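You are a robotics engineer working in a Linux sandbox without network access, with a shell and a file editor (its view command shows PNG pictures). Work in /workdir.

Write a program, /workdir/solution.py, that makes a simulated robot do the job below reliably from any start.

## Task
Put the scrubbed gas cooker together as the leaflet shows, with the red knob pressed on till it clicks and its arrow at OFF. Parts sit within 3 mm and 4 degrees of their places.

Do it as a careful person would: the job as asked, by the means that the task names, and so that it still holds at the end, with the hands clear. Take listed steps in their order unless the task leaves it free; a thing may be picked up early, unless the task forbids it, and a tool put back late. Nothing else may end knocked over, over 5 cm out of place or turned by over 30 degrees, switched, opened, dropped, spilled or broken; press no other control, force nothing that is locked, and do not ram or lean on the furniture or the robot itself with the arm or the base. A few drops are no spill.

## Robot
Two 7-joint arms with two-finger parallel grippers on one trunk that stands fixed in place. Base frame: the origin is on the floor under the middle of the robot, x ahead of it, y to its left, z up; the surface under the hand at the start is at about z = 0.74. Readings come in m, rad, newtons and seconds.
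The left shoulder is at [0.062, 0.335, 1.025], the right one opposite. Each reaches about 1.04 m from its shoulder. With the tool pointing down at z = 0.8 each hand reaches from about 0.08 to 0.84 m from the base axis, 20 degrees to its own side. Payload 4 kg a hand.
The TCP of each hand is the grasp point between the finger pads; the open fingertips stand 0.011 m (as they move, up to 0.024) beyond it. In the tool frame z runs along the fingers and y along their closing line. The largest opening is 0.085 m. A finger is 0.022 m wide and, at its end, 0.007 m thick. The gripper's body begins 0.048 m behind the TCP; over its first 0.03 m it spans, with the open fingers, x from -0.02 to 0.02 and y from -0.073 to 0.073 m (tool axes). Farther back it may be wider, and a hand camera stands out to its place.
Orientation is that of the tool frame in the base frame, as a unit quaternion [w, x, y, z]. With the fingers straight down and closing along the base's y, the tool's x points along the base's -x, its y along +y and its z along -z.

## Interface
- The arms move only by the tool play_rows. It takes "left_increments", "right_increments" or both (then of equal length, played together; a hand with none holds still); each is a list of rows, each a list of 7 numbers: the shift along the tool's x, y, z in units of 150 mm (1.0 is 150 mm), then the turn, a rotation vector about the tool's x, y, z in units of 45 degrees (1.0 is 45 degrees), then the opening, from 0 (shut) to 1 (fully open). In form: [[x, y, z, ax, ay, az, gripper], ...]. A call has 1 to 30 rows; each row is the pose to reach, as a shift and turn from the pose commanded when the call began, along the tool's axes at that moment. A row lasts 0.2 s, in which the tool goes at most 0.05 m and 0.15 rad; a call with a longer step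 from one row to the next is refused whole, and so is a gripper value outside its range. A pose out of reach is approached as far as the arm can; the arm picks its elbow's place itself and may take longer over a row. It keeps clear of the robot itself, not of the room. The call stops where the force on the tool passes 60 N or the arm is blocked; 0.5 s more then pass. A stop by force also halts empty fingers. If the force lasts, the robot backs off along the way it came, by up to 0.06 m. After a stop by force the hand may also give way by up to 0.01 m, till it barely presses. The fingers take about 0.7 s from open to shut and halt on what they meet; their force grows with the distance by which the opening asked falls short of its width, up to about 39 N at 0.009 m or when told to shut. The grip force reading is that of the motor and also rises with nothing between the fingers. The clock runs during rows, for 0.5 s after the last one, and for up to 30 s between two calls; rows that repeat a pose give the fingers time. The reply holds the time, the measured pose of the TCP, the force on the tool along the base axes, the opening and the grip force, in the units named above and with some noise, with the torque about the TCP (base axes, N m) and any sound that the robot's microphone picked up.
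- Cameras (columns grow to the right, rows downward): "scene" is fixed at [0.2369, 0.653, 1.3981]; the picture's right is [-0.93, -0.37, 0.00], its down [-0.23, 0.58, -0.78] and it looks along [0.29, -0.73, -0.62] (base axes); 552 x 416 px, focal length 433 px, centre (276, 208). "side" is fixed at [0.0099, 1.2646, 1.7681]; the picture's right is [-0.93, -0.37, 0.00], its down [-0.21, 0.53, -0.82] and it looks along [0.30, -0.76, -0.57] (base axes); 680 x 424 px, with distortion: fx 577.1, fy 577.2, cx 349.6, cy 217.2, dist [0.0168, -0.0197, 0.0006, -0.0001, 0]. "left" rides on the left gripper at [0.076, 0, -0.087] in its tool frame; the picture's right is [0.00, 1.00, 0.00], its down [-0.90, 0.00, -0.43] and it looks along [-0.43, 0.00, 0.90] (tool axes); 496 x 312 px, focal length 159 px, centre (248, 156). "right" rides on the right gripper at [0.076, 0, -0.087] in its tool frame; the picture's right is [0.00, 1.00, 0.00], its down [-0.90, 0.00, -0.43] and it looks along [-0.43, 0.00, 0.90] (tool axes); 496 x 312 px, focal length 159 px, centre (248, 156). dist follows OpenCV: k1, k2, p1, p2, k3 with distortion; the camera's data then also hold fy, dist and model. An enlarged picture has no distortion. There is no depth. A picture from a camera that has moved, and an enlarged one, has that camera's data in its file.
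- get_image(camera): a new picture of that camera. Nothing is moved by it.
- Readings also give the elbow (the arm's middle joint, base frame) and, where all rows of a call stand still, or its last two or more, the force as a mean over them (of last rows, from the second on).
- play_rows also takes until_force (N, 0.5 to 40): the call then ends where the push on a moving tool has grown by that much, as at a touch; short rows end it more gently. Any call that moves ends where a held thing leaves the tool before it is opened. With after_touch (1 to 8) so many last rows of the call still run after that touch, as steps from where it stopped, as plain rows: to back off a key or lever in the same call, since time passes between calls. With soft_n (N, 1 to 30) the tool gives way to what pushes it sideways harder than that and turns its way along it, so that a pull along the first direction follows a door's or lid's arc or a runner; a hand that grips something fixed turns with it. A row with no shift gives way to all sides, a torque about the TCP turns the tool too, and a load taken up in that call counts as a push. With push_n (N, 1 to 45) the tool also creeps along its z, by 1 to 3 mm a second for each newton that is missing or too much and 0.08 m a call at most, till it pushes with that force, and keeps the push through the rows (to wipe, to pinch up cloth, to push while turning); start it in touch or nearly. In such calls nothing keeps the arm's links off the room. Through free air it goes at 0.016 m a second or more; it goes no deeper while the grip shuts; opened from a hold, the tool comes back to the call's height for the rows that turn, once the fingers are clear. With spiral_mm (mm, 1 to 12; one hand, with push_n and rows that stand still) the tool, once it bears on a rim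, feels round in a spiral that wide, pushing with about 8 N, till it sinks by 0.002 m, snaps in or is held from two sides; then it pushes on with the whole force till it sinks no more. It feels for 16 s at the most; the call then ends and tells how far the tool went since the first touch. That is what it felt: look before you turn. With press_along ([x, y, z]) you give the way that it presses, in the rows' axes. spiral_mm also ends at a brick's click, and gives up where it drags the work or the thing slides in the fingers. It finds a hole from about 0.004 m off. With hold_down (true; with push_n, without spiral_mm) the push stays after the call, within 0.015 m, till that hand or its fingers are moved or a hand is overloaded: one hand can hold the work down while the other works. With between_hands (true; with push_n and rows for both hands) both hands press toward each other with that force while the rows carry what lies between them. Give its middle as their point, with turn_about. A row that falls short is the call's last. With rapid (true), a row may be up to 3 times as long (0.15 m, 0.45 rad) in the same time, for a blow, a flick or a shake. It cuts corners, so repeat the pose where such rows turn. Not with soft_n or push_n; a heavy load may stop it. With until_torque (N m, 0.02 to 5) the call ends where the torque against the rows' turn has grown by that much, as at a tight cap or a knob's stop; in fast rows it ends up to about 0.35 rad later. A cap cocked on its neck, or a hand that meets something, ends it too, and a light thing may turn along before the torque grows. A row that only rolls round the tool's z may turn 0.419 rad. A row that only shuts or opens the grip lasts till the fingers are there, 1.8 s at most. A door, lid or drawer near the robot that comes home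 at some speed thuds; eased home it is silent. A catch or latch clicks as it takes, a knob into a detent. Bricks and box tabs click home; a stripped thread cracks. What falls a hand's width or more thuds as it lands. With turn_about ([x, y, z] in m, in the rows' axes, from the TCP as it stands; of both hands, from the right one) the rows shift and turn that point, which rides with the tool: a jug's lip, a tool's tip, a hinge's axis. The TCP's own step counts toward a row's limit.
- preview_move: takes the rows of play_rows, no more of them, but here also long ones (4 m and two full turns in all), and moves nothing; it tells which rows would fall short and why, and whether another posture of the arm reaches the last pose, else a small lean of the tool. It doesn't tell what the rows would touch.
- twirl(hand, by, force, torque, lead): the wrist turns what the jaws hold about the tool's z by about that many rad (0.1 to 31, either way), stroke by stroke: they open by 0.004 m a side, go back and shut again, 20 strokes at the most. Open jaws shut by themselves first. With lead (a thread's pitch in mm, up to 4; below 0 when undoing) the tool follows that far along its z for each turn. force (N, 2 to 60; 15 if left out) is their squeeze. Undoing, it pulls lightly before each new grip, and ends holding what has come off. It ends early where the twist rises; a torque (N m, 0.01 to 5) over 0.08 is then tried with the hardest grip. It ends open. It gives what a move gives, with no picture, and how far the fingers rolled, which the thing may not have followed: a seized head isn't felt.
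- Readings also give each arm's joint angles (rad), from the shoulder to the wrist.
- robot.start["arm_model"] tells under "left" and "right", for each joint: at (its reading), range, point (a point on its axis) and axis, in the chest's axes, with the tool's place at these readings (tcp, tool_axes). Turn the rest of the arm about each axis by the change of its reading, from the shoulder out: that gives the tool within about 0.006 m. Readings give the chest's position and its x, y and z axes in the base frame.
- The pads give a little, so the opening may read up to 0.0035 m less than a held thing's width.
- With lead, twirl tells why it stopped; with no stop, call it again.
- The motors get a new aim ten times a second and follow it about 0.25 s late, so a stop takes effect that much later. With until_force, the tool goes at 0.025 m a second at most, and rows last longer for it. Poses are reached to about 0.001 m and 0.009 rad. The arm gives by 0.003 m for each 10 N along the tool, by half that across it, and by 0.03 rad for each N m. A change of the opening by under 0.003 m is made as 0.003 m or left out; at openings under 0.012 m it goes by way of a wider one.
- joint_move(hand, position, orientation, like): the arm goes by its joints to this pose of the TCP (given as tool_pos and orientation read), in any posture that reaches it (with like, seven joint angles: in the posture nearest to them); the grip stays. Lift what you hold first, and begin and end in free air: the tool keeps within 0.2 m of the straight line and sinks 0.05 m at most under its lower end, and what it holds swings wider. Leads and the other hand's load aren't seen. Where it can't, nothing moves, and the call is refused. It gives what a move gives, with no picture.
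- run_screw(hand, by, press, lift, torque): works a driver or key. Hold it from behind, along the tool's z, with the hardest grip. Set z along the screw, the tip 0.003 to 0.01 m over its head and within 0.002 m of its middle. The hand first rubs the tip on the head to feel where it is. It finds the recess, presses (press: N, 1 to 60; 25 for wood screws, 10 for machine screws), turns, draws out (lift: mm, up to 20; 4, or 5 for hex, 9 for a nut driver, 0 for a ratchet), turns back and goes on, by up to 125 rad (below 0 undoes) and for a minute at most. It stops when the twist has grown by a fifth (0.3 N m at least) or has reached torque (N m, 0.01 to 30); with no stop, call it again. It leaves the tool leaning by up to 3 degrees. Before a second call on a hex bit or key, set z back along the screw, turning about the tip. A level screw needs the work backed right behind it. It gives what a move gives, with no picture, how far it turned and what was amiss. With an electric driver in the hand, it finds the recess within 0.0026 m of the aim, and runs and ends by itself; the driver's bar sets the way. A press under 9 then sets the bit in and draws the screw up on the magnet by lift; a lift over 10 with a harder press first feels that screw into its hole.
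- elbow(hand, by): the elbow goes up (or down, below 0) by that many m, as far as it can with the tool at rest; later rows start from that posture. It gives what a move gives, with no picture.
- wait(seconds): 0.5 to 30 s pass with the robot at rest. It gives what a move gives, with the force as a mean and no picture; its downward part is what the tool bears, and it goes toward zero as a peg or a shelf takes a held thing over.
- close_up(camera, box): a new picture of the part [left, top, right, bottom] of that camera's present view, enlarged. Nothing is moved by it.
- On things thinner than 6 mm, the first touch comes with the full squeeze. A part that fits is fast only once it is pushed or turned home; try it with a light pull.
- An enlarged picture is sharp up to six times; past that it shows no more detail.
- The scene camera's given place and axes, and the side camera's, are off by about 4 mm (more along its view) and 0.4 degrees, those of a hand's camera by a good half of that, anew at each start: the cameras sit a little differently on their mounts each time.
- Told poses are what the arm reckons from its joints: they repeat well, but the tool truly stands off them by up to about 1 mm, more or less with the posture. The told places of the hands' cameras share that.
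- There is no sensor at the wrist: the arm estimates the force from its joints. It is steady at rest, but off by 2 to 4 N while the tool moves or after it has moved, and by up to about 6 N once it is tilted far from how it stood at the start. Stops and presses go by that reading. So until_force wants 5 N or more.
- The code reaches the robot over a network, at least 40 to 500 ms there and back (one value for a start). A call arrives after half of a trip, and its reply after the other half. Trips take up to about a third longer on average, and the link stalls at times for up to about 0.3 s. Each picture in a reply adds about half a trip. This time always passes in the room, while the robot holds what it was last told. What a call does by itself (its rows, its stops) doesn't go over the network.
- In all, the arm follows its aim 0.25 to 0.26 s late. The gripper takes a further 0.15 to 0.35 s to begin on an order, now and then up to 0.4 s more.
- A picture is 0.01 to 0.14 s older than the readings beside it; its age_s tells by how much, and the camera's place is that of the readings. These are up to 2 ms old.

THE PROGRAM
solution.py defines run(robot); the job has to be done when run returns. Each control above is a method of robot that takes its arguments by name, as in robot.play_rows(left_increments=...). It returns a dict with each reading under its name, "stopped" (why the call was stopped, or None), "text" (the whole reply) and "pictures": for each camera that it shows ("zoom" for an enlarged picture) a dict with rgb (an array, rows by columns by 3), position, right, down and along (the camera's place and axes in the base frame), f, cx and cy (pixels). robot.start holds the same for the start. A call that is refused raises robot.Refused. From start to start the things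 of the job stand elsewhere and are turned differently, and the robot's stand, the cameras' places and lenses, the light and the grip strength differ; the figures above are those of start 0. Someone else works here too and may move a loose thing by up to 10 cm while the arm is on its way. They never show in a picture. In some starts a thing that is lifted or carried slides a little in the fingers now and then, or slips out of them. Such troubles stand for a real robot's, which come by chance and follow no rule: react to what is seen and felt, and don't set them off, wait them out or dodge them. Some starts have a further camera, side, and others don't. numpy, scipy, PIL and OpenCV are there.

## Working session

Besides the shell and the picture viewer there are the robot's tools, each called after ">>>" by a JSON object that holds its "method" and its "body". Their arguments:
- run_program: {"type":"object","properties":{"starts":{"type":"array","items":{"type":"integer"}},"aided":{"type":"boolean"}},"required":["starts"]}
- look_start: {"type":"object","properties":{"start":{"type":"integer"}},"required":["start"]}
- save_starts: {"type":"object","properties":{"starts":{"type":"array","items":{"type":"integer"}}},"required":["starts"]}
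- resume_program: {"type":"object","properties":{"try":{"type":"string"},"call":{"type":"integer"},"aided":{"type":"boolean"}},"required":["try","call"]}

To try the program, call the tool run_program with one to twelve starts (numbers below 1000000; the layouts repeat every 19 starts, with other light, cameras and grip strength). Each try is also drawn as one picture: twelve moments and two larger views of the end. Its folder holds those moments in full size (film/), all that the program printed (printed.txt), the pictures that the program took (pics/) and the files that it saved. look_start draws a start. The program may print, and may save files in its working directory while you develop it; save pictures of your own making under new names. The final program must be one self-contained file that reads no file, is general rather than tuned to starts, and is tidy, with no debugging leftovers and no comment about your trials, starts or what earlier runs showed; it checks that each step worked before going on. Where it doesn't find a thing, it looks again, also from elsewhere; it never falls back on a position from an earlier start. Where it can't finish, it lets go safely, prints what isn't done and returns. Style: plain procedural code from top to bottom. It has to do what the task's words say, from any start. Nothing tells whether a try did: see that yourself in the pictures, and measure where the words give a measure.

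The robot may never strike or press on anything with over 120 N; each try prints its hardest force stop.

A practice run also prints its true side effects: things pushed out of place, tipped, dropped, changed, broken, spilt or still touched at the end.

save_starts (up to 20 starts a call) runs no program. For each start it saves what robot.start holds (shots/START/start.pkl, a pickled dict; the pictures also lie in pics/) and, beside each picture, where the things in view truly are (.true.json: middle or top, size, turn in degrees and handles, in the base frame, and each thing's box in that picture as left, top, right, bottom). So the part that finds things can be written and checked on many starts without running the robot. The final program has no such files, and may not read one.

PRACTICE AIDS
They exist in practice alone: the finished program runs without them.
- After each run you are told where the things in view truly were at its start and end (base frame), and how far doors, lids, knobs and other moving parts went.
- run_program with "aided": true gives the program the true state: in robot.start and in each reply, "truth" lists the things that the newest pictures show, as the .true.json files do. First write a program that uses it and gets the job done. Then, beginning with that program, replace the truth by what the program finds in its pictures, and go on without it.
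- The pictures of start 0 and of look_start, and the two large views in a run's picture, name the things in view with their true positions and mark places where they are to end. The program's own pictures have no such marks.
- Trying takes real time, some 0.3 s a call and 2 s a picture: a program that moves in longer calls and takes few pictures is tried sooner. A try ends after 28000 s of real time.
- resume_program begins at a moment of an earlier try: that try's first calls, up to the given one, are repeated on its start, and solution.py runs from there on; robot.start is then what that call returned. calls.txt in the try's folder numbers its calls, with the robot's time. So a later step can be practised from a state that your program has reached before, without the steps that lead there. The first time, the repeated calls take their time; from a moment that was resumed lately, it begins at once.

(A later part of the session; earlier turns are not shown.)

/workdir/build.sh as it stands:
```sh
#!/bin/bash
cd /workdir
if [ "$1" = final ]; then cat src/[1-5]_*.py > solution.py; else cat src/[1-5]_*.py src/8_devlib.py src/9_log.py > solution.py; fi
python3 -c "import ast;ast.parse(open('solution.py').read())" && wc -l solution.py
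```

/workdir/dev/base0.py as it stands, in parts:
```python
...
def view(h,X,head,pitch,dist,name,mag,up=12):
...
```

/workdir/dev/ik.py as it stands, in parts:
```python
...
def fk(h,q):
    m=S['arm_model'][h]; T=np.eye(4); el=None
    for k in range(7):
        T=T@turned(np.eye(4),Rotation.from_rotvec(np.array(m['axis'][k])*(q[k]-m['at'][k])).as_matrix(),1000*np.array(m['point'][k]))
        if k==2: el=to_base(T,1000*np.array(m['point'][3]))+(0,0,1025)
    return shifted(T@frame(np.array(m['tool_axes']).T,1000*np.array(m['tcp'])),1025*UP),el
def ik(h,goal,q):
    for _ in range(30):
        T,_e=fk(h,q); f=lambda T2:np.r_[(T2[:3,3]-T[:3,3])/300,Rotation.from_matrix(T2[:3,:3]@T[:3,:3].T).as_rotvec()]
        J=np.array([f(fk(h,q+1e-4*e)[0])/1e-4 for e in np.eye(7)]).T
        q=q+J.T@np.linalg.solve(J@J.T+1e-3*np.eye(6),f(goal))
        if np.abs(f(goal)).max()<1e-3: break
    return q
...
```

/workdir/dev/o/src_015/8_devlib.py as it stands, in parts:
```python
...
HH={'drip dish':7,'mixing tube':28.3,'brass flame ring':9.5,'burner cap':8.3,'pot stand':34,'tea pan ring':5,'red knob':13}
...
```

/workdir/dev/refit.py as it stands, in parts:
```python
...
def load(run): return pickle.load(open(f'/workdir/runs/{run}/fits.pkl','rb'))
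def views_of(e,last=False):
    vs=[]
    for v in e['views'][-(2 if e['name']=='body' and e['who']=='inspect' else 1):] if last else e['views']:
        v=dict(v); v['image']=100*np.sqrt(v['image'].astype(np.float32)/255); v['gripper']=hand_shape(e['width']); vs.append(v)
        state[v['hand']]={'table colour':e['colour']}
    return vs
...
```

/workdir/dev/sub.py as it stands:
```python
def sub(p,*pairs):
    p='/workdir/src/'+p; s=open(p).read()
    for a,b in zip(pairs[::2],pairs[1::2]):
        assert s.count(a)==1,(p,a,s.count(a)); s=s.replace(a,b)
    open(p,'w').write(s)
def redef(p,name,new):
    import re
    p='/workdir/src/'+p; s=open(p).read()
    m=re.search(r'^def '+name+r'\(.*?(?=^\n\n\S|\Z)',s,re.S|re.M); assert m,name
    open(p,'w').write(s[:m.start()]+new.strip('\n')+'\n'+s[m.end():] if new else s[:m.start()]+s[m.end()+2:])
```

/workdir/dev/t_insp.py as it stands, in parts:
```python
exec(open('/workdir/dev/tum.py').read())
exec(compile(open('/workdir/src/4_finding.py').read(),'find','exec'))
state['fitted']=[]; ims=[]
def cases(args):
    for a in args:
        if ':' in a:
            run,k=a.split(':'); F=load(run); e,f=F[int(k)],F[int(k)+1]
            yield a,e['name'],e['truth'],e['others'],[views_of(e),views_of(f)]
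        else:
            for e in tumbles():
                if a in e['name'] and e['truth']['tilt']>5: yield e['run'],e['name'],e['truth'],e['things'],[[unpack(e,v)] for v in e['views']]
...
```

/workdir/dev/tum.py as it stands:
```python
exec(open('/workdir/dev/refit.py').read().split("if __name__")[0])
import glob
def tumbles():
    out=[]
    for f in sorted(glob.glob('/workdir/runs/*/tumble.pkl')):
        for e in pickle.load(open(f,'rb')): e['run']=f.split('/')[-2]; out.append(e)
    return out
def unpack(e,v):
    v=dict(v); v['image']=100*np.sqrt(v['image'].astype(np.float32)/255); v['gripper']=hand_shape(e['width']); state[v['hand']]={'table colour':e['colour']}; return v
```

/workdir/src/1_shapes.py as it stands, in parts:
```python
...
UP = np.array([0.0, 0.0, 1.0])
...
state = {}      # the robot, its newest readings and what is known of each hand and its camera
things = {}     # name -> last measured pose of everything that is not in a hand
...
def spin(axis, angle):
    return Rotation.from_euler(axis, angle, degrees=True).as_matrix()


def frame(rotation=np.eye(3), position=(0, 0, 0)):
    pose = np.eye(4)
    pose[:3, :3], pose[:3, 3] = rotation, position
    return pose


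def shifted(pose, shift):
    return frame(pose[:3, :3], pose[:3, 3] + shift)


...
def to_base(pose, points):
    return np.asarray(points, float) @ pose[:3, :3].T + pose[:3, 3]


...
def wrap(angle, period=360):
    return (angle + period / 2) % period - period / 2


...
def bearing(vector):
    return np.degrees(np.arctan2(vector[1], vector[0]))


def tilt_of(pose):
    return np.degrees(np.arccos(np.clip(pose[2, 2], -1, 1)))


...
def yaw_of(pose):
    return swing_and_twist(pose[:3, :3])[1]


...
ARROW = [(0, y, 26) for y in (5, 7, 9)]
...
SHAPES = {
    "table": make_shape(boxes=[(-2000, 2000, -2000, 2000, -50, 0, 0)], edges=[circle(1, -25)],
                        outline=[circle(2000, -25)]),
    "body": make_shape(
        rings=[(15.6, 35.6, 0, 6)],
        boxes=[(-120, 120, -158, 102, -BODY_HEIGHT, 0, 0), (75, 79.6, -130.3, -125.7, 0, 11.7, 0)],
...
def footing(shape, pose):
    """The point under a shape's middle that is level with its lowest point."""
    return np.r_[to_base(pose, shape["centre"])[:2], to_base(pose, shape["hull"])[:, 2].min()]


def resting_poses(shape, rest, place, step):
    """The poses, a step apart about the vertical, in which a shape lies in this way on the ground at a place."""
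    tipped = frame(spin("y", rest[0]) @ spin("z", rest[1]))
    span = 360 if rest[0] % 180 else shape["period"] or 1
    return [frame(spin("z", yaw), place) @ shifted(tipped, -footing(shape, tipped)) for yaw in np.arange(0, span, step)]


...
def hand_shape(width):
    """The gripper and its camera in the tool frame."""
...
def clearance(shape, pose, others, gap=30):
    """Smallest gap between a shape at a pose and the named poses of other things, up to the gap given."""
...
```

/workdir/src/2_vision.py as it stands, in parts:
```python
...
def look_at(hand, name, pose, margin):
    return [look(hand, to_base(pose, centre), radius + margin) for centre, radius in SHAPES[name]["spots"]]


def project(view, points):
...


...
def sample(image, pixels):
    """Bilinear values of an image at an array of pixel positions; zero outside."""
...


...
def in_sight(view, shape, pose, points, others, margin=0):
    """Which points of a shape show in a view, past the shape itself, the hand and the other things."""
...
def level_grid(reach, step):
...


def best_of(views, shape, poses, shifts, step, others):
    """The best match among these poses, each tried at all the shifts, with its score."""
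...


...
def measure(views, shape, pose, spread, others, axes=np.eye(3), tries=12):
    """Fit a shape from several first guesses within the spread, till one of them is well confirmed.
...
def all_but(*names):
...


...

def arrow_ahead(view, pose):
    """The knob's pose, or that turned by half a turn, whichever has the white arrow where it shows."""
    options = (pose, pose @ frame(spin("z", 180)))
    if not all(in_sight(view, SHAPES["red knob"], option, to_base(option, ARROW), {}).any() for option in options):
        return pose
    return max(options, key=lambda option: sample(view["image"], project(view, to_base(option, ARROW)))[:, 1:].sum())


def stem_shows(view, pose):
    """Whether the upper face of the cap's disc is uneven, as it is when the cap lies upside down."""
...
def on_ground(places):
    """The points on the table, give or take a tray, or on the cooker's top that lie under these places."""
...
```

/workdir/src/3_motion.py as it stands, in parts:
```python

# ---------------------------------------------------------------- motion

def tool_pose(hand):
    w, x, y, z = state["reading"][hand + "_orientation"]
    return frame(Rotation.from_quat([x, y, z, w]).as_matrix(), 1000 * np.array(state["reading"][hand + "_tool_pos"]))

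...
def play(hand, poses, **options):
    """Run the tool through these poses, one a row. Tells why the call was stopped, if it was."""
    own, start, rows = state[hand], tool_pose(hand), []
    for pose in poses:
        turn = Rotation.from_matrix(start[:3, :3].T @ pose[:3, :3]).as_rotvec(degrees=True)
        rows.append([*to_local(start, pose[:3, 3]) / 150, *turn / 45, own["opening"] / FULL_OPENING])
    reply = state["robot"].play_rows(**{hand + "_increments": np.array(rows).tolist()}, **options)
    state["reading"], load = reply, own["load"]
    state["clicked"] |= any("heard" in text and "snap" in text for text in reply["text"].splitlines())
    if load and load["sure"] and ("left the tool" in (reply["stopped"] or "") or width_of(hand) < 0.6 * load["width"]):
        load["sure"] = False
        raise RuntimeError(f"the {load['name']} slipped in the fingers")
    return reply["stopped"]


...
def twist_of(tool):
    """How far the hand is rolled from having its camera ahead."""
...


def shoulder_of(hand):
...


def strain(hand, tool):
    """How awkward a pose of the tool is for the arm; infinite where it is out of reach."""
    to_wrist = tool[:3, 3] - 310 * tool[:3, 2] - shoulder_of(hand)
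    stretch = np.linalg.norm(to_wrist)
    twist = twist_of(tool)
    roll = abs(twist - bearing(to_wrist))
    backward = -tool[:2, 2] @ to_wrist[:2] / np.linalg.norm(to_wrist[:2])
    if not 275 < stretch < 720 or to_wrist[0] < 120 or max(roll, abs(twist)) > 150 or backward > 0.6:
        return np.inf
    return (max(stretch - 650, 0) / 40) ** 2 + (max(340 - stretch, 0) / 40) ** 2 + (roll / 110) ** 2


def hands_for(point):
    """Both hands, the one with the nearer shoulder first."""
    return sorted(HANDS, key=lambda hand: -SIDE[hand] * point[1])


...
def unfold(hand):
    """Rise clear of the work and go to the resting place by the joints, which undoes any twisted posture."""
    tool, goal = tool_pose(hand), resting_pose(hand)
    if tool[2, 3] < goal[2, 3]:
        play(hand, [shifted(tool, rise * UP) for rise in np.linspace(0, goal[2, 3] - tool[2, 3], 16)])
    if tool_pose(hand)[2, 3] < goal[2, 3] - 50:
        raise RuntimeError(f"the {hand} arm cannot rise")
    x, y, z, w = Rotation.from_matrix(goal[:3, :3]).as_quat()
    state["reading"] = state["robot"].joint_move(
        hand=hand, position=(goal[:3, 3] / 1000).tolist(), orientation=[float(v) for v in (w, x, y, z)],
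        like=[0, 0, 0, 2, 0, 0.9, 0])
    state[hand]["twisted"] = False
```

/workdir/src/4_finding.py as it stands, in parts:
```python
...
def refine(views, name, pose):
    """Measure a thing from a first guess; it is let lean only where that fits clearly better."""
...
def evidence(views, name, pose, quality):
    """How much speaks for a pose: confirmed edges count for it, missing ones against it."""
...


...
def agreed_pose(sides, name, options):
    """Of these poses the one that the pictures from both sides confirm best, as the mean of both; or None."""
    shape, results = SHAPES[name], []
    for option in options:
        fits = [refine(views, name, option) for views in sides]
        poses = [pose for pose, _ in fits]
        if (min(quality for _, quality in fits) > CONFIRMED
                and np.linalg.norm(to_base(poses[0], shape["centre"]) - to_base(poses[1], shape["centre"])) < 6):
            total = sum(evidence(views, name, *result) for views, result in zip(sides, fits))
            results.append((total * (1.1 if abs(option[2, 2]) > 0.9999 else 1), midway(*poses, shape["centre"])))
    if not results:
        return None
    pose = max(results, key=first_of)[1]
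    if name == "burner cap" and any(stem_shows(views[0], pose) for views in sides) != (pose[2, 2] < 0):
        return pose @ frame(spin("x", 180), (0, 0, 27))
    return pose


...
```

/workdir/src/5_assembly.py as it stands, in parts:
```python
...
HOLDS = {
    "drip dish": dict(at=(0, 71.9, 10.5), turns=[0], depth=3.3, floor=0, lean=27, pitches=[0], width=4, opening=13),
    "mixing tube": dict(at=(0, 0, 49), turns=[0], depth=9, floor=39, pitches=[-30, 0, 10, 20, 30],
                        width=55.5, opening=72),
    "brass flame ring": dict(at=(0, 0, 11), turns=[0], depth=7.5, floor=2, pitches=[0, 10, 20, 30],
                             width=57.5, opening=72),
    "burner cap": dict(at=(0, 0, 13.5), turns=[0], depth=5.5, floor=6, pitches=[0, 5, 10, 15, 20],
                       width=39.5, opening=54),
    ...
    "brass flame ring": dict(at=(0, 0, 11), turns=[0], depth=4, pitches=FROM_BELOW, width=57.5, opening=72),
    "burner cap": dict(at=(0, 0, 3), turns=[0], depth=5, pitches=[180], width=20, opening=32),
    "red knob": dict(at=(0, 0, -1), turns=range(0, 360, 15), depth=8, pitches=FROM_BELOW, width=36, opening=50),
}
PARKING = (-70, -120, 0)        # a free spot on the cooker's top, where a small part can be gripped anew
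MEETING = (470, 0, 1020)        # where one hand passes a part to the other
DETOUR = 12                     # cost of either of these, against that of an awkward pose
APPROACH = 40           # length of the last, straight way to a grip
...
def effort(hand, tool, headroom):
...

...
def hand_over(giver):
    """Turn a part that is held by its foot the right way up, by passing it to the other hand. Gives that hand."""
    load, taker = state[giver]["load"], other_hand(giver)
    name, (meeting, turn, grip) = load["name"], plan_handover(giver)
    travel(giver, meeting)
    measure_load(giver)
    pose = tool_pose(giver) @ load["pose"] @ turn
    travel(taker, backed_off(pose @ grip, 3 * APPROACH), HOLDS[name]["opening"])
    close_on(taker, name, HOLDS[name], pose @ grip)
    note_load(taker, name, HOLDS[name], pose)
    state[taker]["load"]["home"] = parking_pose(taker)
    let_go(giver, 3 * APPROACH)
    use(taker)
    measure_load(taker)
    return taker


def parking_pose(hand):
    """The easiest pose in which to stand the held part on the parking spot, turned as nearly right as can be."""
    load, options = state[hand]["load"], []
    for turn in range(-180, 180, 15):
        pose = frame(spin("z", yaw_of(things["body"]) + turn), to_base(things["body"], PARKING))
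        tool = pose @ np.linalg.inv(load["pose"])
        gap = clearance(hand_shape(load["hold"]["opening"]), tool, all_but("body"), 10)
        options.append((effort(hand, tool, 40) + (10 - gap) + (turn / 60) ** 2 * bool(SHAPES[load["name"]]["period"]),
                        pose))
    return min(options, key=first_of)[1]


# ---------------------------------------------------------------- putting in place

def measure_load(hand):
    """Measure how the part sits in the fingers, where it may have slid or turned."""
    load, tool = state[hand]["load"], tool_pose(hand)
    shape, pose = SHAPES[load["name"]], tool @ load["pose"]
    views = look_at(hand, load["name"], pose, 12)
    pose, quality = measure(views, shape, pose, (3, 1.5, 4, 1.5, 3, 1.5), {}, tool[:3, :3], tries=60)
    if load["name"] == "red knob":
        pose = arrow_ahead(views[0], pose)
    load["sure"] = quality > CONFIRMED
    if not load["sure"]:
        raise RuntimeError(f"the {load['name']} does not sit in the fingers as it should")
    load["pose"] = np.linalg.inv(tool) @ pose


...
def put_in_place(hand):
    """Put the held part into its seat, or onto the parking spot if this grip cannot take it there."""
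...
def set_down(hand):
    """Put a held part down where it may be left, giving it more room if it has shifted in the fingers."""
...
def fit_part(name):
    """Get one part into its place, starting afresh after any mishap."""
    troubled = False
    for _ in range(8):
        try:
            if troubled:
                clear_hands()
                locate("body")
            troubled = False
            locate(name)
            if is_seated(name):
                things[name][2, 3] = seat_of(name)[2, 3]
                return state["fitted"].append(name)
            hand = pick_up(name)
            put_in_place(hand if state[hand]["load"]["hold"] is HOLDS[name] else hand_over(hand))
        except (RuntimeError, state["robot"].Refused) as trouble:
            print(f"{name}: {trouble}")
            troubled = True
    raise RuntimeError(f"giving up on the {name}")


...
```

View /workdir/dev/m.png

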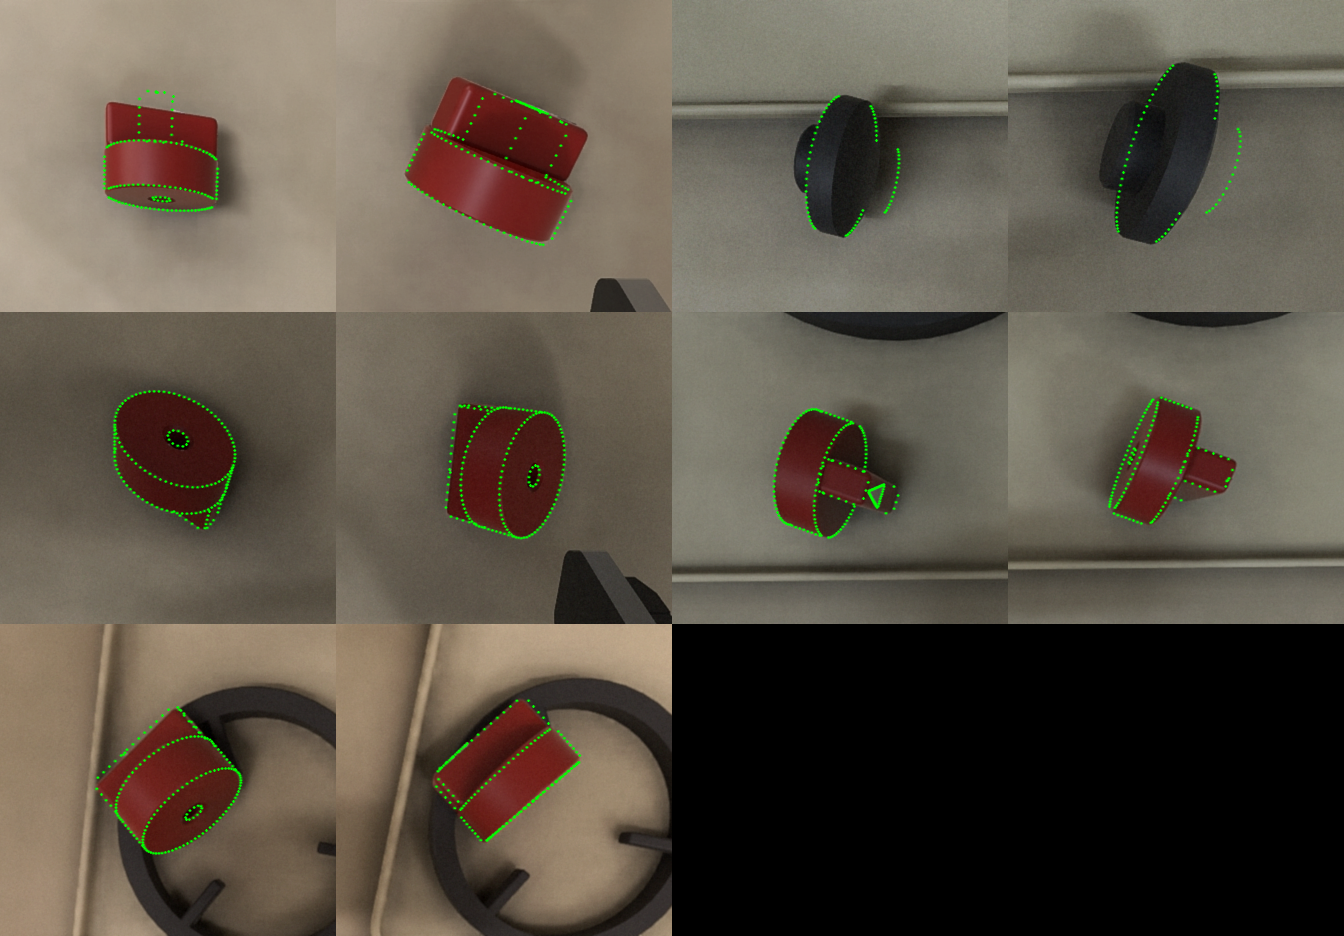

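```bash
cd /workdir && cat > dev/t_dbg.py <<'E'
exec(open('/workdir/dev/t_insp.py').read().split("for a,name,truth")[0])
for a,name,truth,others,sides in cases(sys.argv[1:]):
    things.clear(); things.update(others); sh=SHAPES[name]; c=1000*np.array(truth['centre'])
    pose=resting_poses(sh,(0,0),on_ground(c[None]+(4,-5,0))[0],400)[0]
    for views in sides:
      for rest in sh['rests']:
        s,g=best_of(views,sh,resting_poses(sh,rest,footing(sh,pose),12),level_grid(18,2),2,all_but(name))
        p,q=refine(views,name,g)
        print(a,rest,'score %.2f q %.2f ev %.0f tilt %.0f'%(s,q,evidence(views,name,p,q),tilt_of(p)),'ridge z %.2f'%p[2,1],to_base(p,UP*HH[name])-c)
E
python3 dev/t_dbg.py 019_start12:88
```

```text
019_start12:88 (0, 0) score 0.20 q 0.24 ev -20 tilt 0 ridge z -0.00 [ 8.3  6.4 -2.4]
019_start12:88 (180, 0) score 0.28 q 0.28 ev -9 tilt 180 ridge z 0.00 [ 2.3 -1.8 -2.4]
019_start12:88 (135, 0) score 0.33 q 0.41 ev 10 tilt 135 ridge z 0.00 [-4.2 -3.  -2.3]
019_start12:88 (92, 0) score 0.43 q 0.89 ev 77 tilt 90 ridge z 0.05 [ 1.7 -0.1  1.2]
019_start12:88 (92, 30) score 0.45 q 0.88 ev 76 tilt 89 ridge z 0.42 [ 1.7  0.4 -1. ]
019_start12:88 (92, 60) score 0.33 q 0.63 ev 40 tilt 92 ridge z 0.87 [ 1.9  0.4 -0.3]
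019_start12:88 (92, 90) score 0.30 q 0.64 ev 41 tilt 92 ridge z 1.00 [ 1.5 -0.7  1.7]
019_start12:88 (92, 120) score 0.26 q 0.62 ev 39 tilt 92 ridge z 0.87 [ 1.5 -0.6  1.3]
019_start12:88 (92, 150) score 0.39 q 0.67 ev 47 tilt 92 ridge z 0.50 [ 1.5 -0.7  1.4]
019_start12:88 (0, 0) score 0.23 q 0.36 ev 3 tilt 0 ridge z -0.00 [-0.6 -4.  -3. ]
019_start12:88 (180, 0) score 0.31 q 0.33 ev -3 tilt 180 ridge z -0.00 [-1.6  0.  -5.5]
019_start12:88 (135, 0) score 0.37 q 0.37 ev 3 tilt 135 ridge z -0.00 [ 2.3  0.1 -1.1]
019_start12:88 (92, 0) score 0.52 q 0.83 ev 74 tilt 92 ridge z 0.00 [1.2 0.7 0.9]
019_start12:88 (92, 30) score 0.52 q 0.78 ev 73 tilt 92 ridge z -0.50 [ 1.4  0.5 -0.8]
019_start12:88 (92, 60) score 0.37 q 0.75 ev 52 tilt 92 ridge z 0.87 [ 1.1  0.3 -0.2]
019_start12:88 (92, 90) score 0.34 q 0.78 ev 55 tilt 92 ridge z 1.00 [ 1.2  0.2 -0.4]
019_start12:88 (92, 120) score 0.50 q 0.80 ev 76 tilt 92 ridge z 0.87 [1.  0.8 0.9]
019_start12:88 (92, 150) score 0.52 q 0.86 ev 79 tilt 92 ridge z 0.50 [ 1.2  0.4 -0.1]
```

```bash
cd /workdir && cat > dev/t_arrow.py <<'E'
exec(open('/workdir/dev/tum.py').read())
res={}
for f in sorted(glob.glob('/workdir/runs/01[4-9]*/fits.pkl')):
    try: F=pickle.load(open(f,'rb'))
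    except Exception: continue
    for k,e in enumerate(F):
        if e['name']=='red knob' and e['truth'] and e['truth']['tilt']<5 and e['q']>.5:
            v=views_of(e)[-1]; p=e['out']
            if abs(wrap(yaw_of(p)-e['truth']['yaw']))>90: p=p@frame(spin('z',180))
            c=[sample(v['image'],project(v,to_base(o,ARROW))).mean(0) for o in (p,p@frame(spin('z',180)))]
            res.setdefault(e['who'],[]).append((c[0][1:].sum()-c[1][1:].sum(),c[0][1:].sum()/c[0][0]-c[1][1:].sum()/c[1][0]))
for w,r in res.items():
    r=np.array(r); print(w,len(r),'sum',np.sort(r[:,0])[:5],np.median(r[:,0]),'ratio',(100*np.sort(r[:,1])[:5]),100*np.median(r[:,1]))
E
python3 dev/t_arrow.py
```

```text
inspect 165 sum [67.8 68.4 68.7 75.6 75.6] 88.050735 ratio [68.5 68.6 68.9 69.  69.5] 80.36317
pick_up 32 sum [45.  57.6 61.9 63.4 63.5] 86.60098 ratio [44.5 60.2 61.  62.  62.2] 76.55032
measure_load 69 sum [-27.3 -21.1 -18.4 -17.3  -9.3] 28.761269 ratio [12.3 16.7 17.  17.2 18.2] 46.97467
```

```bash
cd /workdir && python3 - <<'E'
exec(open('/workdir/dev/sub.py').read())
redef('2_vision.py','arrow_ahead','''
def arrow_ahead(view, pose):
    """The knob's pose, or that turned by half a turn, whichever has the white arrow where it shows."""
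    options = (pose, pose @ frame(spin("z", 180)))
    if not all(in_sight(view, SHAPES["red knob"], option, to_base(option, ARROW), {}).any() for option in options):
        return pose
    colours = [sample(view["image"], project(view, to_base(option, ARROW))).sum(axis=0) + 1 for option in options]
    return options[np.argmax([(green + blue) / red for red, green, blue in colours])]
''')
sub('4_finding.py','''        poses = [pose for pose, _ in fits]
''','''        poses = [pose for pose, _ in fits]
        if poses[0][:3, 0] @ poses[1][:3, 0] < 0:
            poses[1] = poses[1] @ frame(spin("z", 180))
''','''    if name == "burner cap" and any(stem_shows(views[0], pose) for views in sides) != (pose[2, 2] < 0):
        return pose @ frame(spin("x", 180), (0, 0, 27))
''','''    if name == "burner cap" and abs(pose[2, 2]) > 0.4:
        if any(stem_shows(views[0], pose) for views in sides) != (pose[2, 2] < 0):
            return pose @ frame(spin("x", 180), (0, 0, 27))
''')
redef('3_motion.py','strain','''
def strain(hand, tool):
    """How awkward a pose of the tool is for the arm, with its elbow up; infinite where it is out of reach."""
    to_wrist = tool[:3, 3] - WRIST_TO_TCP * tool[:3, 2] - shoulder_of(hand)
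    stretch, twist = np.linalg.norm(to_wrist), twist_of(tool)
    roll = abs(twist - bearing(to_wrist))
    if not 275 < stretch < 720 or to_wrist[0] < 120 or max(roll, abs(twist)) > 150:
        return np.inf
    dip = np.arccos((stretch ** 2 + FOREARM ** 2 - UPPER_ARM ** 2) / (2 * stretch * FOREARM))
    forearm = spin("z", bearing(to_wrist)) @ spin("y", np.degrees(dip - np.arcsin(to_wrist[2] / stretch)))[:, 0]
    bend = np.degrees(np.arccos(np.clip(forearm @ tool[:3, 2], -1, 1)))
    if bend > 110:
        return np.inf
    return (roll / 110) ** 2 + sum(max(excess, 0) ** 2 for excess in
                                   ((stretch - 650) / 40, (340 - stretch) / 40, (bend - 90) / 10))
''')
sub('3_motion.py','''# ---------------------------------------------------------------- motion
''','''# ---------------------------------------------------------------- motion

UPPER_ARM, FOREARM, WRIST_TO_TCP = 420, 314, 310

''','''        play(hand, [shifted(tool, rise * UP) for rise in np.linspace(0, goal[2, 3] - tool[2, 3], 16)])
''','''        slant = (goal[:3, 3] - tool[:3, 3]) * (0.2, 0.2, 1)
        play(hand, [shifted(tool, slant * (share ** 2, share ** 2, share)) for share in np.linspace(0, 1, 20)])
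''')
sub('5_assembly.py','''    if load["name"] == "red knob":
        pose = arrow_ahead(views[0], pose)
    load["sure"]''','''    load["sure"]''',
'''    views = look_at(hand, load["name"], pose, 12)
    pose, quality = measure(views, shape, pose, (3, 1.5, 4, 1.5, 3, 1.5), {}, tool[:3, :3], tries=60)
''','''    pose, quality = measure(look_at(hand, load["name"], pose, 12), shape, pose, (3, 1.5, 4, 1.5, 3, 1.5), {},
                            tool[:3, :3], tries=60)
''',
'''"burner cap": dict(at=(0, 0, 3), turns=[0], depth=5, pitches=[180], width=20, opening=32)''',
'''"burner cap": dict(at=(0, 0, -2), turns=[0], depth=9.5, pitches=[90, 180, 270], width=20, opening=32)''',
'''PARKING = (-70, -120, 0)        # a free spot on the cooker's top, where a small part can be gripped anew
MEETING = (470, 0, 1020)        # where one hand passes a part to the other
''','''PARKING = [(-70, -120, 0), (-92, 74, 0), (92, 74, 0)]   # spots on the cooker where a part can be gripped anew
MEETING = (470, 0, 1020)        # where one hand passes a part to the other
''',
'''            put_in_place(hand if state[hand]["load"]["hold"] is HOLDS[name] else hand_over(hand))
''','''            if state[hand]["load"]["hold"] is HOLDS[name]:
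                put_in_place(hand)
            elif name == "red knob":
                set_down(hand_over(hand))       # its arrow is looked for once it stands upright
            else:
                put_in_place(hand_over(hand))
''','for _ in range(8):','for _ in range(10):')
redef('5_assembly.py','parking_pose','''
def parking_pose(hand):
    """The easiest pose in which to stand the held part on a parking spot, turned as nearly right as can be."""
    load, options = state[hand]["load"], []
    for spot in PARKING:
        for turn in range(-180, 180, 15):
            pose = frame(spin("z", yaw_of(things["body"]) + turn), to_base(things["body"], spot))
            tool = pose @ np.linalg.inv(load["pose"])
            gap = clearance(hand_shape(load["hold"]["opening"]), tool, all_but("body"), 25)
            askew = (turn / 60) ** 2 if SHAPES[load["name"]]["period"] else 0
            options.append((effort(hand, tool, 40) + ((25 - gap) / 8) ** 2 + askew, pose))
    return min(options, key=first_of)[1]
''')
E
cat > dev/t_bend.py <<'E'
exec(open('/workdir/dev/ik.py').read().split("if __name__")[0])
for h,q in (('left',[-0.084, 0.782, -0.421, 0.86, -0.026, 2.054, -1.239]),('left',[-2.576, -1.395, -2.745, 0.021, -0.866, 1.957, 1.957]),('left',[-0.113, -0.037, 0.213, 2.018, -0.094, 0.915, 0.374]),('left',[-0.084, 0.782, -0.421, 1.0, -0.026, 1.8, -1.239])):
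    print(strain(h,fk(h,np.array(q))[0]))
E
python3 dev/t_bend.py; python3 dev/t_insp.py 019_start12:88 019_start4:58 cap; python3 dev/t_plan.py
```

```text
inf
inf
0.026509991077045804
2.4134157926601296
019_start12:88 red knob -> [1.6 0.1 0.5] tilt 90/90 q 0.90 0.87 13s
019_start4:58 burner cap -> [ 1.   1.4 -0.2] tilt 89/90 q 0.70 0.76 11s
e ring (0, 0) yaw 0: right direct twist 0 lean 10 pitch 10 0.1s seat 0.0
e ring (180, 0) yaw 0: right FOOT twist 0 lean 0 pitch 180 0.1s | ['30/90', '38/85'] pitch 10 gap 16.6 seat 0.3 0.5s
e ring (90, 0) yaw -60: right FOOT twist -60 lean 0 pitch 90 0.0s | there is no way to pass the brass flame ring to the other hand
e ring (90, 0) yaw 45: right FOOT twist 45 lean 0 pitch 90 0.0s | there is no way to pass the brass flame ring to the other hand
er cap (0, 0) yaw 0: right direct twist 0 lean 10 pitch 10 0.2s seat 0.0
er cap (180, 0) yaw 0: right FOOT twist 0 lean 0 pitch 180 0.0s | ['30/90', '55/79'] pitch 15 gap 12.5 seat 0.0 0.8s
burner cap (47, 0) there is no way to grip the burner cap
er cap (47, 0) yaw 90: right direct twist 90 lean 27 pitch 20 0.1s seat 0.0
er cap (90, 0) yaw -75: right FOOT twist -75 lean 0 pitch 90 0.0s | ['-60/50', '-64/53'] pitch 5 gap 2.3 seat 1.7 0.5s
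er cap (90, 0) yaw 0: right FOOT twist 0 lean 0 pitch 90 0.0s | ['60/30', '72/60'] pitch 5 gap 2.4 seat 1.7 0.5s
d knob (0, 0) yaw 15: left direct twist 105 lean 10 pitch 10 0.0s seat 0.2
d knob (0, 0) yaw 0: left direct twist 90 lean 10 pitch 10 0.0s seat 0.2
d knob (180, 0) yaw 60: left FOOT twist 0 lean 0 pitch 180 0.1s | ['-60/90', '-90/90'] pitch 0 gap 9.4 seat 0.0 0.1s
d knob (180, 0) yaw -75: left FOOT twist 0 lean 0 pitch 180 0.1s | ['0/90', '-15/90'] pitch 0 gap 9.6 seat 0.0 0.1s
d knob (135, 0) yaw -135: left FOOT twist 34 lean 11 pitch 135 0.1s | ['60/90', '2/49'] pitch 10 gap 13.4 seat 0.0 0.1s
d knob (135, 0) yaw -45: left FOOT twist -45 lean 0 pitch 135 0.1s | ['-60/70', '-8/71'] pitch 0 gap 16.4 seat 0.0 0.1s
d knob (92, 0) yaw 180: left FOOT twist 0 lean 2 pitch 90 0.1s | ['60/50', '-11/48'] pitch 0 gap 11.9 seat 0.0 0.1s
d knob (92, 0) yaw -149: left FOOT twist 30 lean 2 pitch 90 0.1s | ['60/50', '-11/48'] pitch 0 gap 11.9 seat 0.0 0.1s
d knob (92, 30) yaw 15: left FOOT twist -15 lean 2 pitch 90 0.1s | ['-60/30', '41/67'] pitch 10 gap 7.4 seat 0.0 0.1s
d knob (92, 30) yaw -74: left FOOT twist 75 lean 13 pitch 105 0.1s | ['90/70', '27/41'] pitch 10 gap 8.8 seat 0.0 0.1s
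d knob (92, 60) yaw -75: left FOOT twist 45 lean 2 pitch 90 0.1s | ['60/50', '49/48'] pitch 0 gap 4.8 seat 0.0 0.1s
d knob (92, 60) yaw -105: left FOOT twist 15 lean 2 pitch 90 0.1s | ['60/50', '49/48'] pitch 0 gap 4.8 seat 0.0 0.1s
d knob (92, 90) yaw -75: left FOOT twist 15 lean 2 pitch 90 0.1s | ['60/50', '79/48'] pitch 0 gap 6.8 seat 0.0 0.1s
d knob (92, 90) yaw 59: left FOOT twist -30 lean 2 pitch 90 0.1s | ['-60/30', '-72/64'] pitch 0 gap 6.8 seat inf 0.1s
d knob (92, 120) yaw -150: left FOOT twist -90 lean 13 pitch 105 0.1s | ['60/70', '-57/50'] pitch 10 gap 4.4 seat inf 0.1s
d knob (92, 120) yaw 44: left FOOT twist -75 lean 2 pitch 90 0.1s | ['-60/30', '-42/64'] pitch 0 gap 4.8 seat inf 0.1s
d knob (92, 150) yaw 29: left FOOT twist 60 lean 2 pitch 90 0.1s | ['60/50', '-41/48'] pitch 0 gap 7.0 seat inf 0.1s
d knob (92, 150) yaw 150: left FOOT twist 0 lean 2 pitch 90 0.1s | ['-60/30', '-17/57'] pitch 10 gap 8.8 seat inf 0.1s
```

```bash
cd /workdir && python3 - <<'E'
exec(open('/workdir/dev/sub.py').read())
sub('5_assembly.py','pitches=[0, 5, 10, 15, 20],','pitches=[-30, -20, 0, 5, 10, 15, 20, 30],')
E
python3 dev/t_plan.py | grep cap; ./build.sh
```

```text
er cap (0, 0) yaw 0: right direct twist 0 lean 10 pitch 10 0.2s seat 0.0
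er cap (180, 0) yaw 0: right FOOT twist 0 lean 0 pitch 180 0.0s | ['30/90', '55/79'] pitch 15 gap 12.5 seat 0.0 1.2s
er cap (47, 0) yaw 0: right direct twist 0 lean 27 pitch 20 0.1s seat 1.1
er cap (47, 0) yaw 90: right direct twist 90 lean 27 pitch 20 0.2s seat 0.0
er cap (90, 0) yaw -75: right FOOT twist -75 lean 0 pitch 90 0.0s | ['-60/70', '87/58'] pitch 30 gap 4.0 seat 1.0 0.8s
er cap (90, 0) yaw 0: right FOOT twist 0 lean 0 pitch 90 0.0s | ['60/50', '84/66'] pitch 20 gap 3.7 seat 1.4 0.8s
1488 solution.py
```

>>> {"method": "run_program", "body": {"starts": [17,9,10,0,14,15,18,3], "aided": true}}

```text
start 17: the program ran to its end; ended at 504 s after 263 calls; force stops 0; side effects: none; picture: runs/020_start17/film.png
truly, at the start (base frame, m): small cooker body middle [0.708, -0.086, 0.782], turned 87.0 degrees; drip dish middle [0.82, -0.325, 0.751], turned -90.0 degrees; mixing tube middle [0.765, -0.46, 0.772], turned -90.0 degrees; brass flame ring middle [0.6, -0.41, 0.749], turned -58.0 degrees; burner cap middle [0.691, -0.305, 0.752], turned -90.0 degrees; black pot stand middle [0.804, 0.205, 0.778], turned -88.0 degrees; tea pan ring middle [0.702, 0.338, 0.749], turned -88.0 degrees; red flame knob middle [0.674, 0.209, 0.757], turned -18.0 degrees
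truly, at the end (base frame, m): small cooker body middle [0.709, -0.086, 0.782], turned 87.0 degrees; drip dish middle [0.693, -0.086, 0.819], turned -52.0 degrees; mixing tube middle [0.692, -0.086, 0.81], turned -52.0 degrees; brass flame ring middle [0.693, -0.085, 0.842], turned 0.0 degrees; burner cap middle [0.692, -0.085, 0.852], turned -51.0 degrees; black pot stand middle [0.694, -0.085, 0.846], turned -93.0 degrees; tea pan ring middle [0.692, -0.084, 0.875], turned -153.0 degrees; red flame knob middle [0.824, -0.015, 0.825], turned 87.0 degrees
The cooker is assembled.

start 9: the program ran to its end; ended at 668 s after 318 calls; force stops 0; side effects: none; picture: runs/020_start9/film.png
truly, at the start (base frame, m): small cooker body middle [0.654, -0.036, 0.782], turned -89.0 degrees; drip dish middle [0.702, -0.27, 0.751], turned -90.0 degrees; mixing tube middle [0.647, -0.405, 0.772], turned -90.0 degrees; brass flame ring middle [0.575, -0.348, 0.753], turned -90.0 degrees; burner cap middle [0.573, -0.25, 0.752], turned -90.0 degrees; black pot stand middle [0.687, 0.274, 0.778], turned -88.0 degrees; tea pan ring middle [0.583, 0.406, 0.749], turned -88.0 degrees; red flame knob middle [0.557, 0.277, 0.757], turned -18.0 degrees; right cooker tray middle [0.667, -0.32, 0.745], turned -90.0 degrees; left cooker tray middle [0.657, 0.321, 0.745], turned -88.0 degrees
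truly, at the end (base frame, m): small cooker body middle [0.654, -0.036, 0.782], turned -89.0 degrees; drip dish middle [0.672, -0.036, 0.819], turned -41.0 degrees; mixing tube middle [0.672, -0.036, 0.81], turned -59.0 degrees; brass flame ring middle [0.672, -0.036, 0.842], turned -45.0 degrees; burner cap middle [0.672, -0.036, 0.852], turned -137.0 degrees; black pot stand middle [0.672, -0.036, 0.846], turned -89.0 degrees; tea pan ring middle [0.672, -0.036, 0.875], turned 150.0 degrees; red flame knob middle [0.544, -0.115, 0.825], turned -90.0 degrees; left cooker tray middle [0.657, 0.321, 0.745], turned -88.0 degrees; right cooker tray middle [0.666, -0.32, 0.745], turned -90.0 degrees
burner cap: the burner cap slipped in the fingers
tea pan ring: the tea pan ring slipped in the fingers
The cooker is assembled.

start 10: the program ran to its end; ended at 563 s after 267 calls; force stops 0; side effects: none; picture: runs/020_start10/film.png
truly, at the start (base frame, m): small cooker body middle [0.607, -0.034, 0.782], turned -87.0 degrees; drip dish middle [0.662, -0.287, 0.751], turned -91.0 degrees; mixing tube middle [0.606, -0.422, 0.772], turned -91.0 degrees; brass flame ring middle [0.44, -0.289, 0.749], turned -4.0 degrees; burner cap middle [0.533, -0.266, 0.752], turned -91.0 degrees; black pot stand middle [0.636, 0.222, 0.778], turned -88.0 degrees; tea pan ring middle [0.534, 0.355, 0.749], turned -88.0 degrees; red flame knob middle [0.506, 0.226, 0.757], turned -18.0 degrees; right cooker tray middle [0.626, -0.337, 0.745], turned -91.0 degrees; left cooker tray middle [0.607, 0.269, 0.745], turned -88.0 degrees
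truly, at the end (base frame, m): small cooker body middle [0.607, -0.034, 0.782], turned -87.0 degrees; drip dish middle [0.623, -0.032, 0.819], turned -102.0 degrees; mixing tube middle [0.623, -0.033, 0.81], turned -46.0 degrees; brass flame ring middle [0.353, -0.331, 0.749], turned -4.0 degrees; burner cap middle [0.533, -0.266, 0.752], turned -91.0 degrees; black pot stand middle [0.636, 0.222, 0.778], turned -88.0 degrees; tea pan ring middle [0.534, 0.355, 0.749], turned -88.0 degrees; red flame knob middle [0.506, 0.226, 0.757], turned -18.0 degrees; right cooker tray middle [0.626, -0.337, 0.745], turned -91.0 degrees; left cooker tray middle [0.607, 0.269, 0.745], turned -88.0 degrees
brass flame ring: the brass flame ring is no longer where it was
brass flame ring: the right arm fell short of its goal
brass flame ring: the right arm fell short of its goal
brass flame ring: the right arm fell short of its goal
brass flame ring: the right arm fell short of its goal
brass flame ring: the right arm fell short of its goal
brass flame ring: the right arm fell short of its goal
brass flame ring: the right arm fell short of its goal
brass flame ring: the right arm fell short of its goal
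brass flame ring: the right arm fell short of its goal
giving up on the brass flame ring
Not in place: brass flame ring, burner cap, pot stand, tea pan ring, red knob

start 0: the program ran to its end; ended at 540 s after 273 calls; force stops 0; side effects: none; picture: runs/020_start0/film.png
truly, at the start (base frame, m): small cooker body middle [0.58, -0.112, 0.782], turned -86.0 degrees; drip dish middle [0.67, -0.375, 0.751], turned -90.0 degrees; mixing tube middle [0.615, -0.51, 0.772], turned -90.0 degrees; brass flame ring middle [0.354, -0.47, 0.749], turned -149.0 degrees; burner cap middle [0.541, -0.355, 0.752], turned -90.0 degrees; black pot stand middle [0.629, 0.165, 0.778], turned -78.0 degrees; tea pan ring middle [0.505, 0.279, 0.749], turned -78.0 degrees; red flame knob middle [0.5, 0.147, 0.757], turned -8.0 degrees; right cooker tray middle [0.635, -0.425, 0.745], turned -90.0 degrees; left cooker tray middle [0.592, 0.207, 0.745], turned -78.0 degrees
truly, at the end (base frame, m): small cooker body middle [0.58, -0.112, 0.782], turned -86.0 degrees; drip dish middle [0.596, -0.111, 0.819], turned -43.0 degrees; mixing tube middle [0.597, -0.111, 0.81], turned -57.0 degrees; brass flame ring middle [0.597, -0.112, 0.842], turned -82.0 degrees; burner cap middle [0.597, -0.111, 0.852], turned -58.0 degrees; black pot stand middle [0.597, -0.112, 0.846], turned -86.0 degrees; tea pan ring middle [0.597, -0.112, 0.875], turned -85.0 degrees; red flame knob middle [0.475, -0.197, 0.825], turned -83.0 degrees; right cooker tray middle [0.635, -0.425, 0.745], turned -90.0 degrees; left cooker tray middle [0.592, 0.207, 0.745], turned -78.0 degrees
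The cooker is assembled.

start 14: the program ran to its end; ended at 447 s after 269 calls; force stops 0; side effects: none; picture: runs/020_start14/film.png
truly, at the start (base frame, m): small cooker body middle [0.659, -0.019, 0.782], turned -90.0 degrees; drip dish middle [0.72, -0.275, 0.751], turned -90.0 degrees; mixing tube middle [0.665, -0.41, 0.772], turned -90.0 degrees; brass flame ring middle [0.504, -0.375, 0.749], turned -17.0 degrees; burner cap middle [0.591, -0.255, 0.752], turned -90.0 degrees; black pot stand middle [0.691, 0.281, 0.778], turned -81.0 degrees; tea pan ring middle [0.573, 0.401, 0.749], turned -81.0 degrees; red flame knob middle [0.561, 0.269, 0.757], turned -11.0 degrees; right cooker tray middle [0.685, -0.325, 0.745], turned -90.0 degrees; left cooker tray middle [0.656, 0.325, 0.745], turned -81.0 degrees
truly, at the end (base frame, m): small cooker body middle [0.659, -0.019, 0.782], turned -90.0 degrees; drip dish middle [0.676, -0.019, 0.819], turned -52.0 degrees; mixing tube middle [0.676, -0.018, 0.81], turned -58.0 degrees; brass flame ring middle [0.677, -0.018, 0.842], turned 56.0 degrees; burner cap middle [0.676, -0.018, 0.852], turned -48.0 degrees; black pot stand middle [0.678, -0.018, 0.846], turned -91.0 degrees; tea pan ring middle [0.679, -0.018, 0.875], turned -90.0 degrees; red flame knob middle [0.547, -0.095, 0.825], turned -90.0 degrees; left cooker tray middle [0.656, 0.325, 0.745], turned -81.0 degrees; right cooker tray middle [0.685, -0.325, 0.745], turned -90.0 degrees
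drip dish: the drip dish slipped in the fingers
The cooker is assembled.

start 15: the program ran to its end; ended at 420 s after 251 calls; force stops 0; side effects: none; picture: runs/020_start15/film.png
truly, at the start (base frame, m): small cooker body middle [0.578, 0.026, 0.782], turned -84.0 degrees; drip dish middle [0.67, -0.225, 0.751], turned -90.0 degrees; mixing tube middle [0.615, -0.36, 0.772], turned -90.0 degrees; brass flame ring middle [0.403, -0.225, 0.749], turned 85.0 degrees; burner cap middle [0.541, -0.205, 0.752], turned -90.0 degrees; black pot stand middle [0.644, 0.306, 0.778], turned -88.0 degrees; tea pan ring middle [0.542, 0.438, 0.749], turned -88.0 degrees; red flame knob middle [0.514, 0.309, 0.757], turned -18.0 degrees; right cooker tray middle [0.635, -0.275, 0.745], turned -90.0 degrees; left cooker tray middle [0.615, 0.353, 0.745], turned -88.0 degrees
truly, at the end (base frame, m): small cooker body middle [0.578, 0.026, 0.782], turned -84.0 degrees; drip dish middle [0.595, 0.029, 0.819], turned -117.0 degrees; mixing tube middle [0.595, 0.028, 0.81], turned -55.0 degrees; brass flame ring middle [0.596, 0.028, 0.842], turned 75.0 degrees; burner cap middle [0.596, 0.027, 0.852], turned -42.0 degrees; black pot stand middle [0.596, 0.028, 0.846], turned -84.0 degrees; tea pan ring middle [0.596, 0.028, 0.875], turned -84.0 degrees; red flame knob middle [0.475, -0.062, 0.825], turned -84.0 degrees; left cooker tray middle [0.615, 0.353, 0.745], turned -88.0 degrees; right cooker tray middle [0.635, -0.275, 0.745], turned -90.0 degrees
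The cooker is assembled.

start 18: the program ran to its end; ended at 428 s after 250 calls; force stops 0; side effects: none; picture: runs/020_start18/film.png
truly, at the start (base frame, m): small cooker body middle [0.648, -0.018, 0.782], turned -100.0 degrees; drip dish middle [0.72, -0.275, 0.751], turned -90.0 degrees; mixing tube middle [0.665, -0.41, 0.772], turned -90.0 degrees; brass flame ring middle [0.5, -0.282, 0.749], turned -146.0 degrees; burner cap middle [0.591, -0.255, 0.752], turned -90.0 degrees; black pot stand middle [0.692, 0.249, 0.778], turned -88.0 degrees; tea pan ring middle [0.589, 0.381, 0.749], turned -88.0 degrees; red flame knob middle [0.562, 0.252, 0.757], turned -18.0 degrees; right cooker tray middle [0.685, -0.325, 0.745], turned -90.0 degrees; left cooker tray middle [0.662, 0.296, 0.745], turned -88.0 degrees
truly, at the end (base frame, m): small cooker body middle [0.648, -0.018, 0.782], turned -99.0 degrees; drip dish middle [0.665, -0.021, 0.819], turned -33.0 degrees; mixing tube middle [0.665, -0.02, 0.81], turned -70.0 degrees; brass flame ring middle [0.665, -0.019, 0.842], turned 144.0 degrees; burner cap middle [0.666, -0.019, 0.852], turned -41.0 degrees; black pot stand middle [0.667, -0.02, 0.846], turned -100.0 degrees; tea pan ring middle [0.667, -0.019, 0.875], turned -100.0 degrees; red flame knob middle [0.525, -0.075, 0.825], turned -99.0 degrees; left cooker tray middle [0.662, 0.296, 0.745], turned -88.0 degrees; right cooker tray middle [0.685, -0.325, 0.745], turned -90.0 degrees
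The cooker is assembled.

start 3: the program ran to its end; ended at 454 s after 257 calls; force stops 0; side effects: none; picture: runs/020_start3/film.png
truly, at the start (base frame, m): small cooker body middle [0.694, 0.035, 0.782], turned -94.0 degrees; drip dish middle [0.77, -0.225, 0.751], turned -90.0 degrees; mixing tube middle [0.715, -0.36, 0.772], turned -90.0 degrees; brass flame ring middle [0.536, -0.224, 0.749], turned -85.0 degrees; burner cap middle [0.641, -0.205, 0.752], turned -90.0 degrees; black pot stand middle [0.743, 0.322, 0.778], turned -80.0 degrees; tea pan ring middle [0.623, 0.439, 0.749], turned -80.0 degrees; red flame knob middle [0.613, 0.307, 0.757], turned -10.0 degrees; right cooker tray middle [0.735, -0.275, 0.745], turned -90.0 degrees
truly, at the end (base frame, m): small cooker body middle [0.694, 0.035, 0.782], turned -94.0 degrees; drip dish middle [0.712, 0.034, 0.819], turned -64.0 degrees; mixing tube middle [0.711, 0.034, 0.81], turned -65.0 degrees; brass flame ring middle [0.712, 0.034, 0.842], turned -75.0 degrees; burner cap middle [0.713, 0.034, 0.852], turned -31.0 degrees; black pot stand middle [0.713, 0.034, 0.846], turned -94.0 degrees; tea pan ring middle [0.713, 0.035, 0.875], turned -94.0 degrees; red flame knob middle [0.577, -0.034, 0.825], turned -94.0 degrees; left cooker tray middle [0.707, 0.364, 0.745], turned -80.0 degrees
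The cooker is assembled.
```

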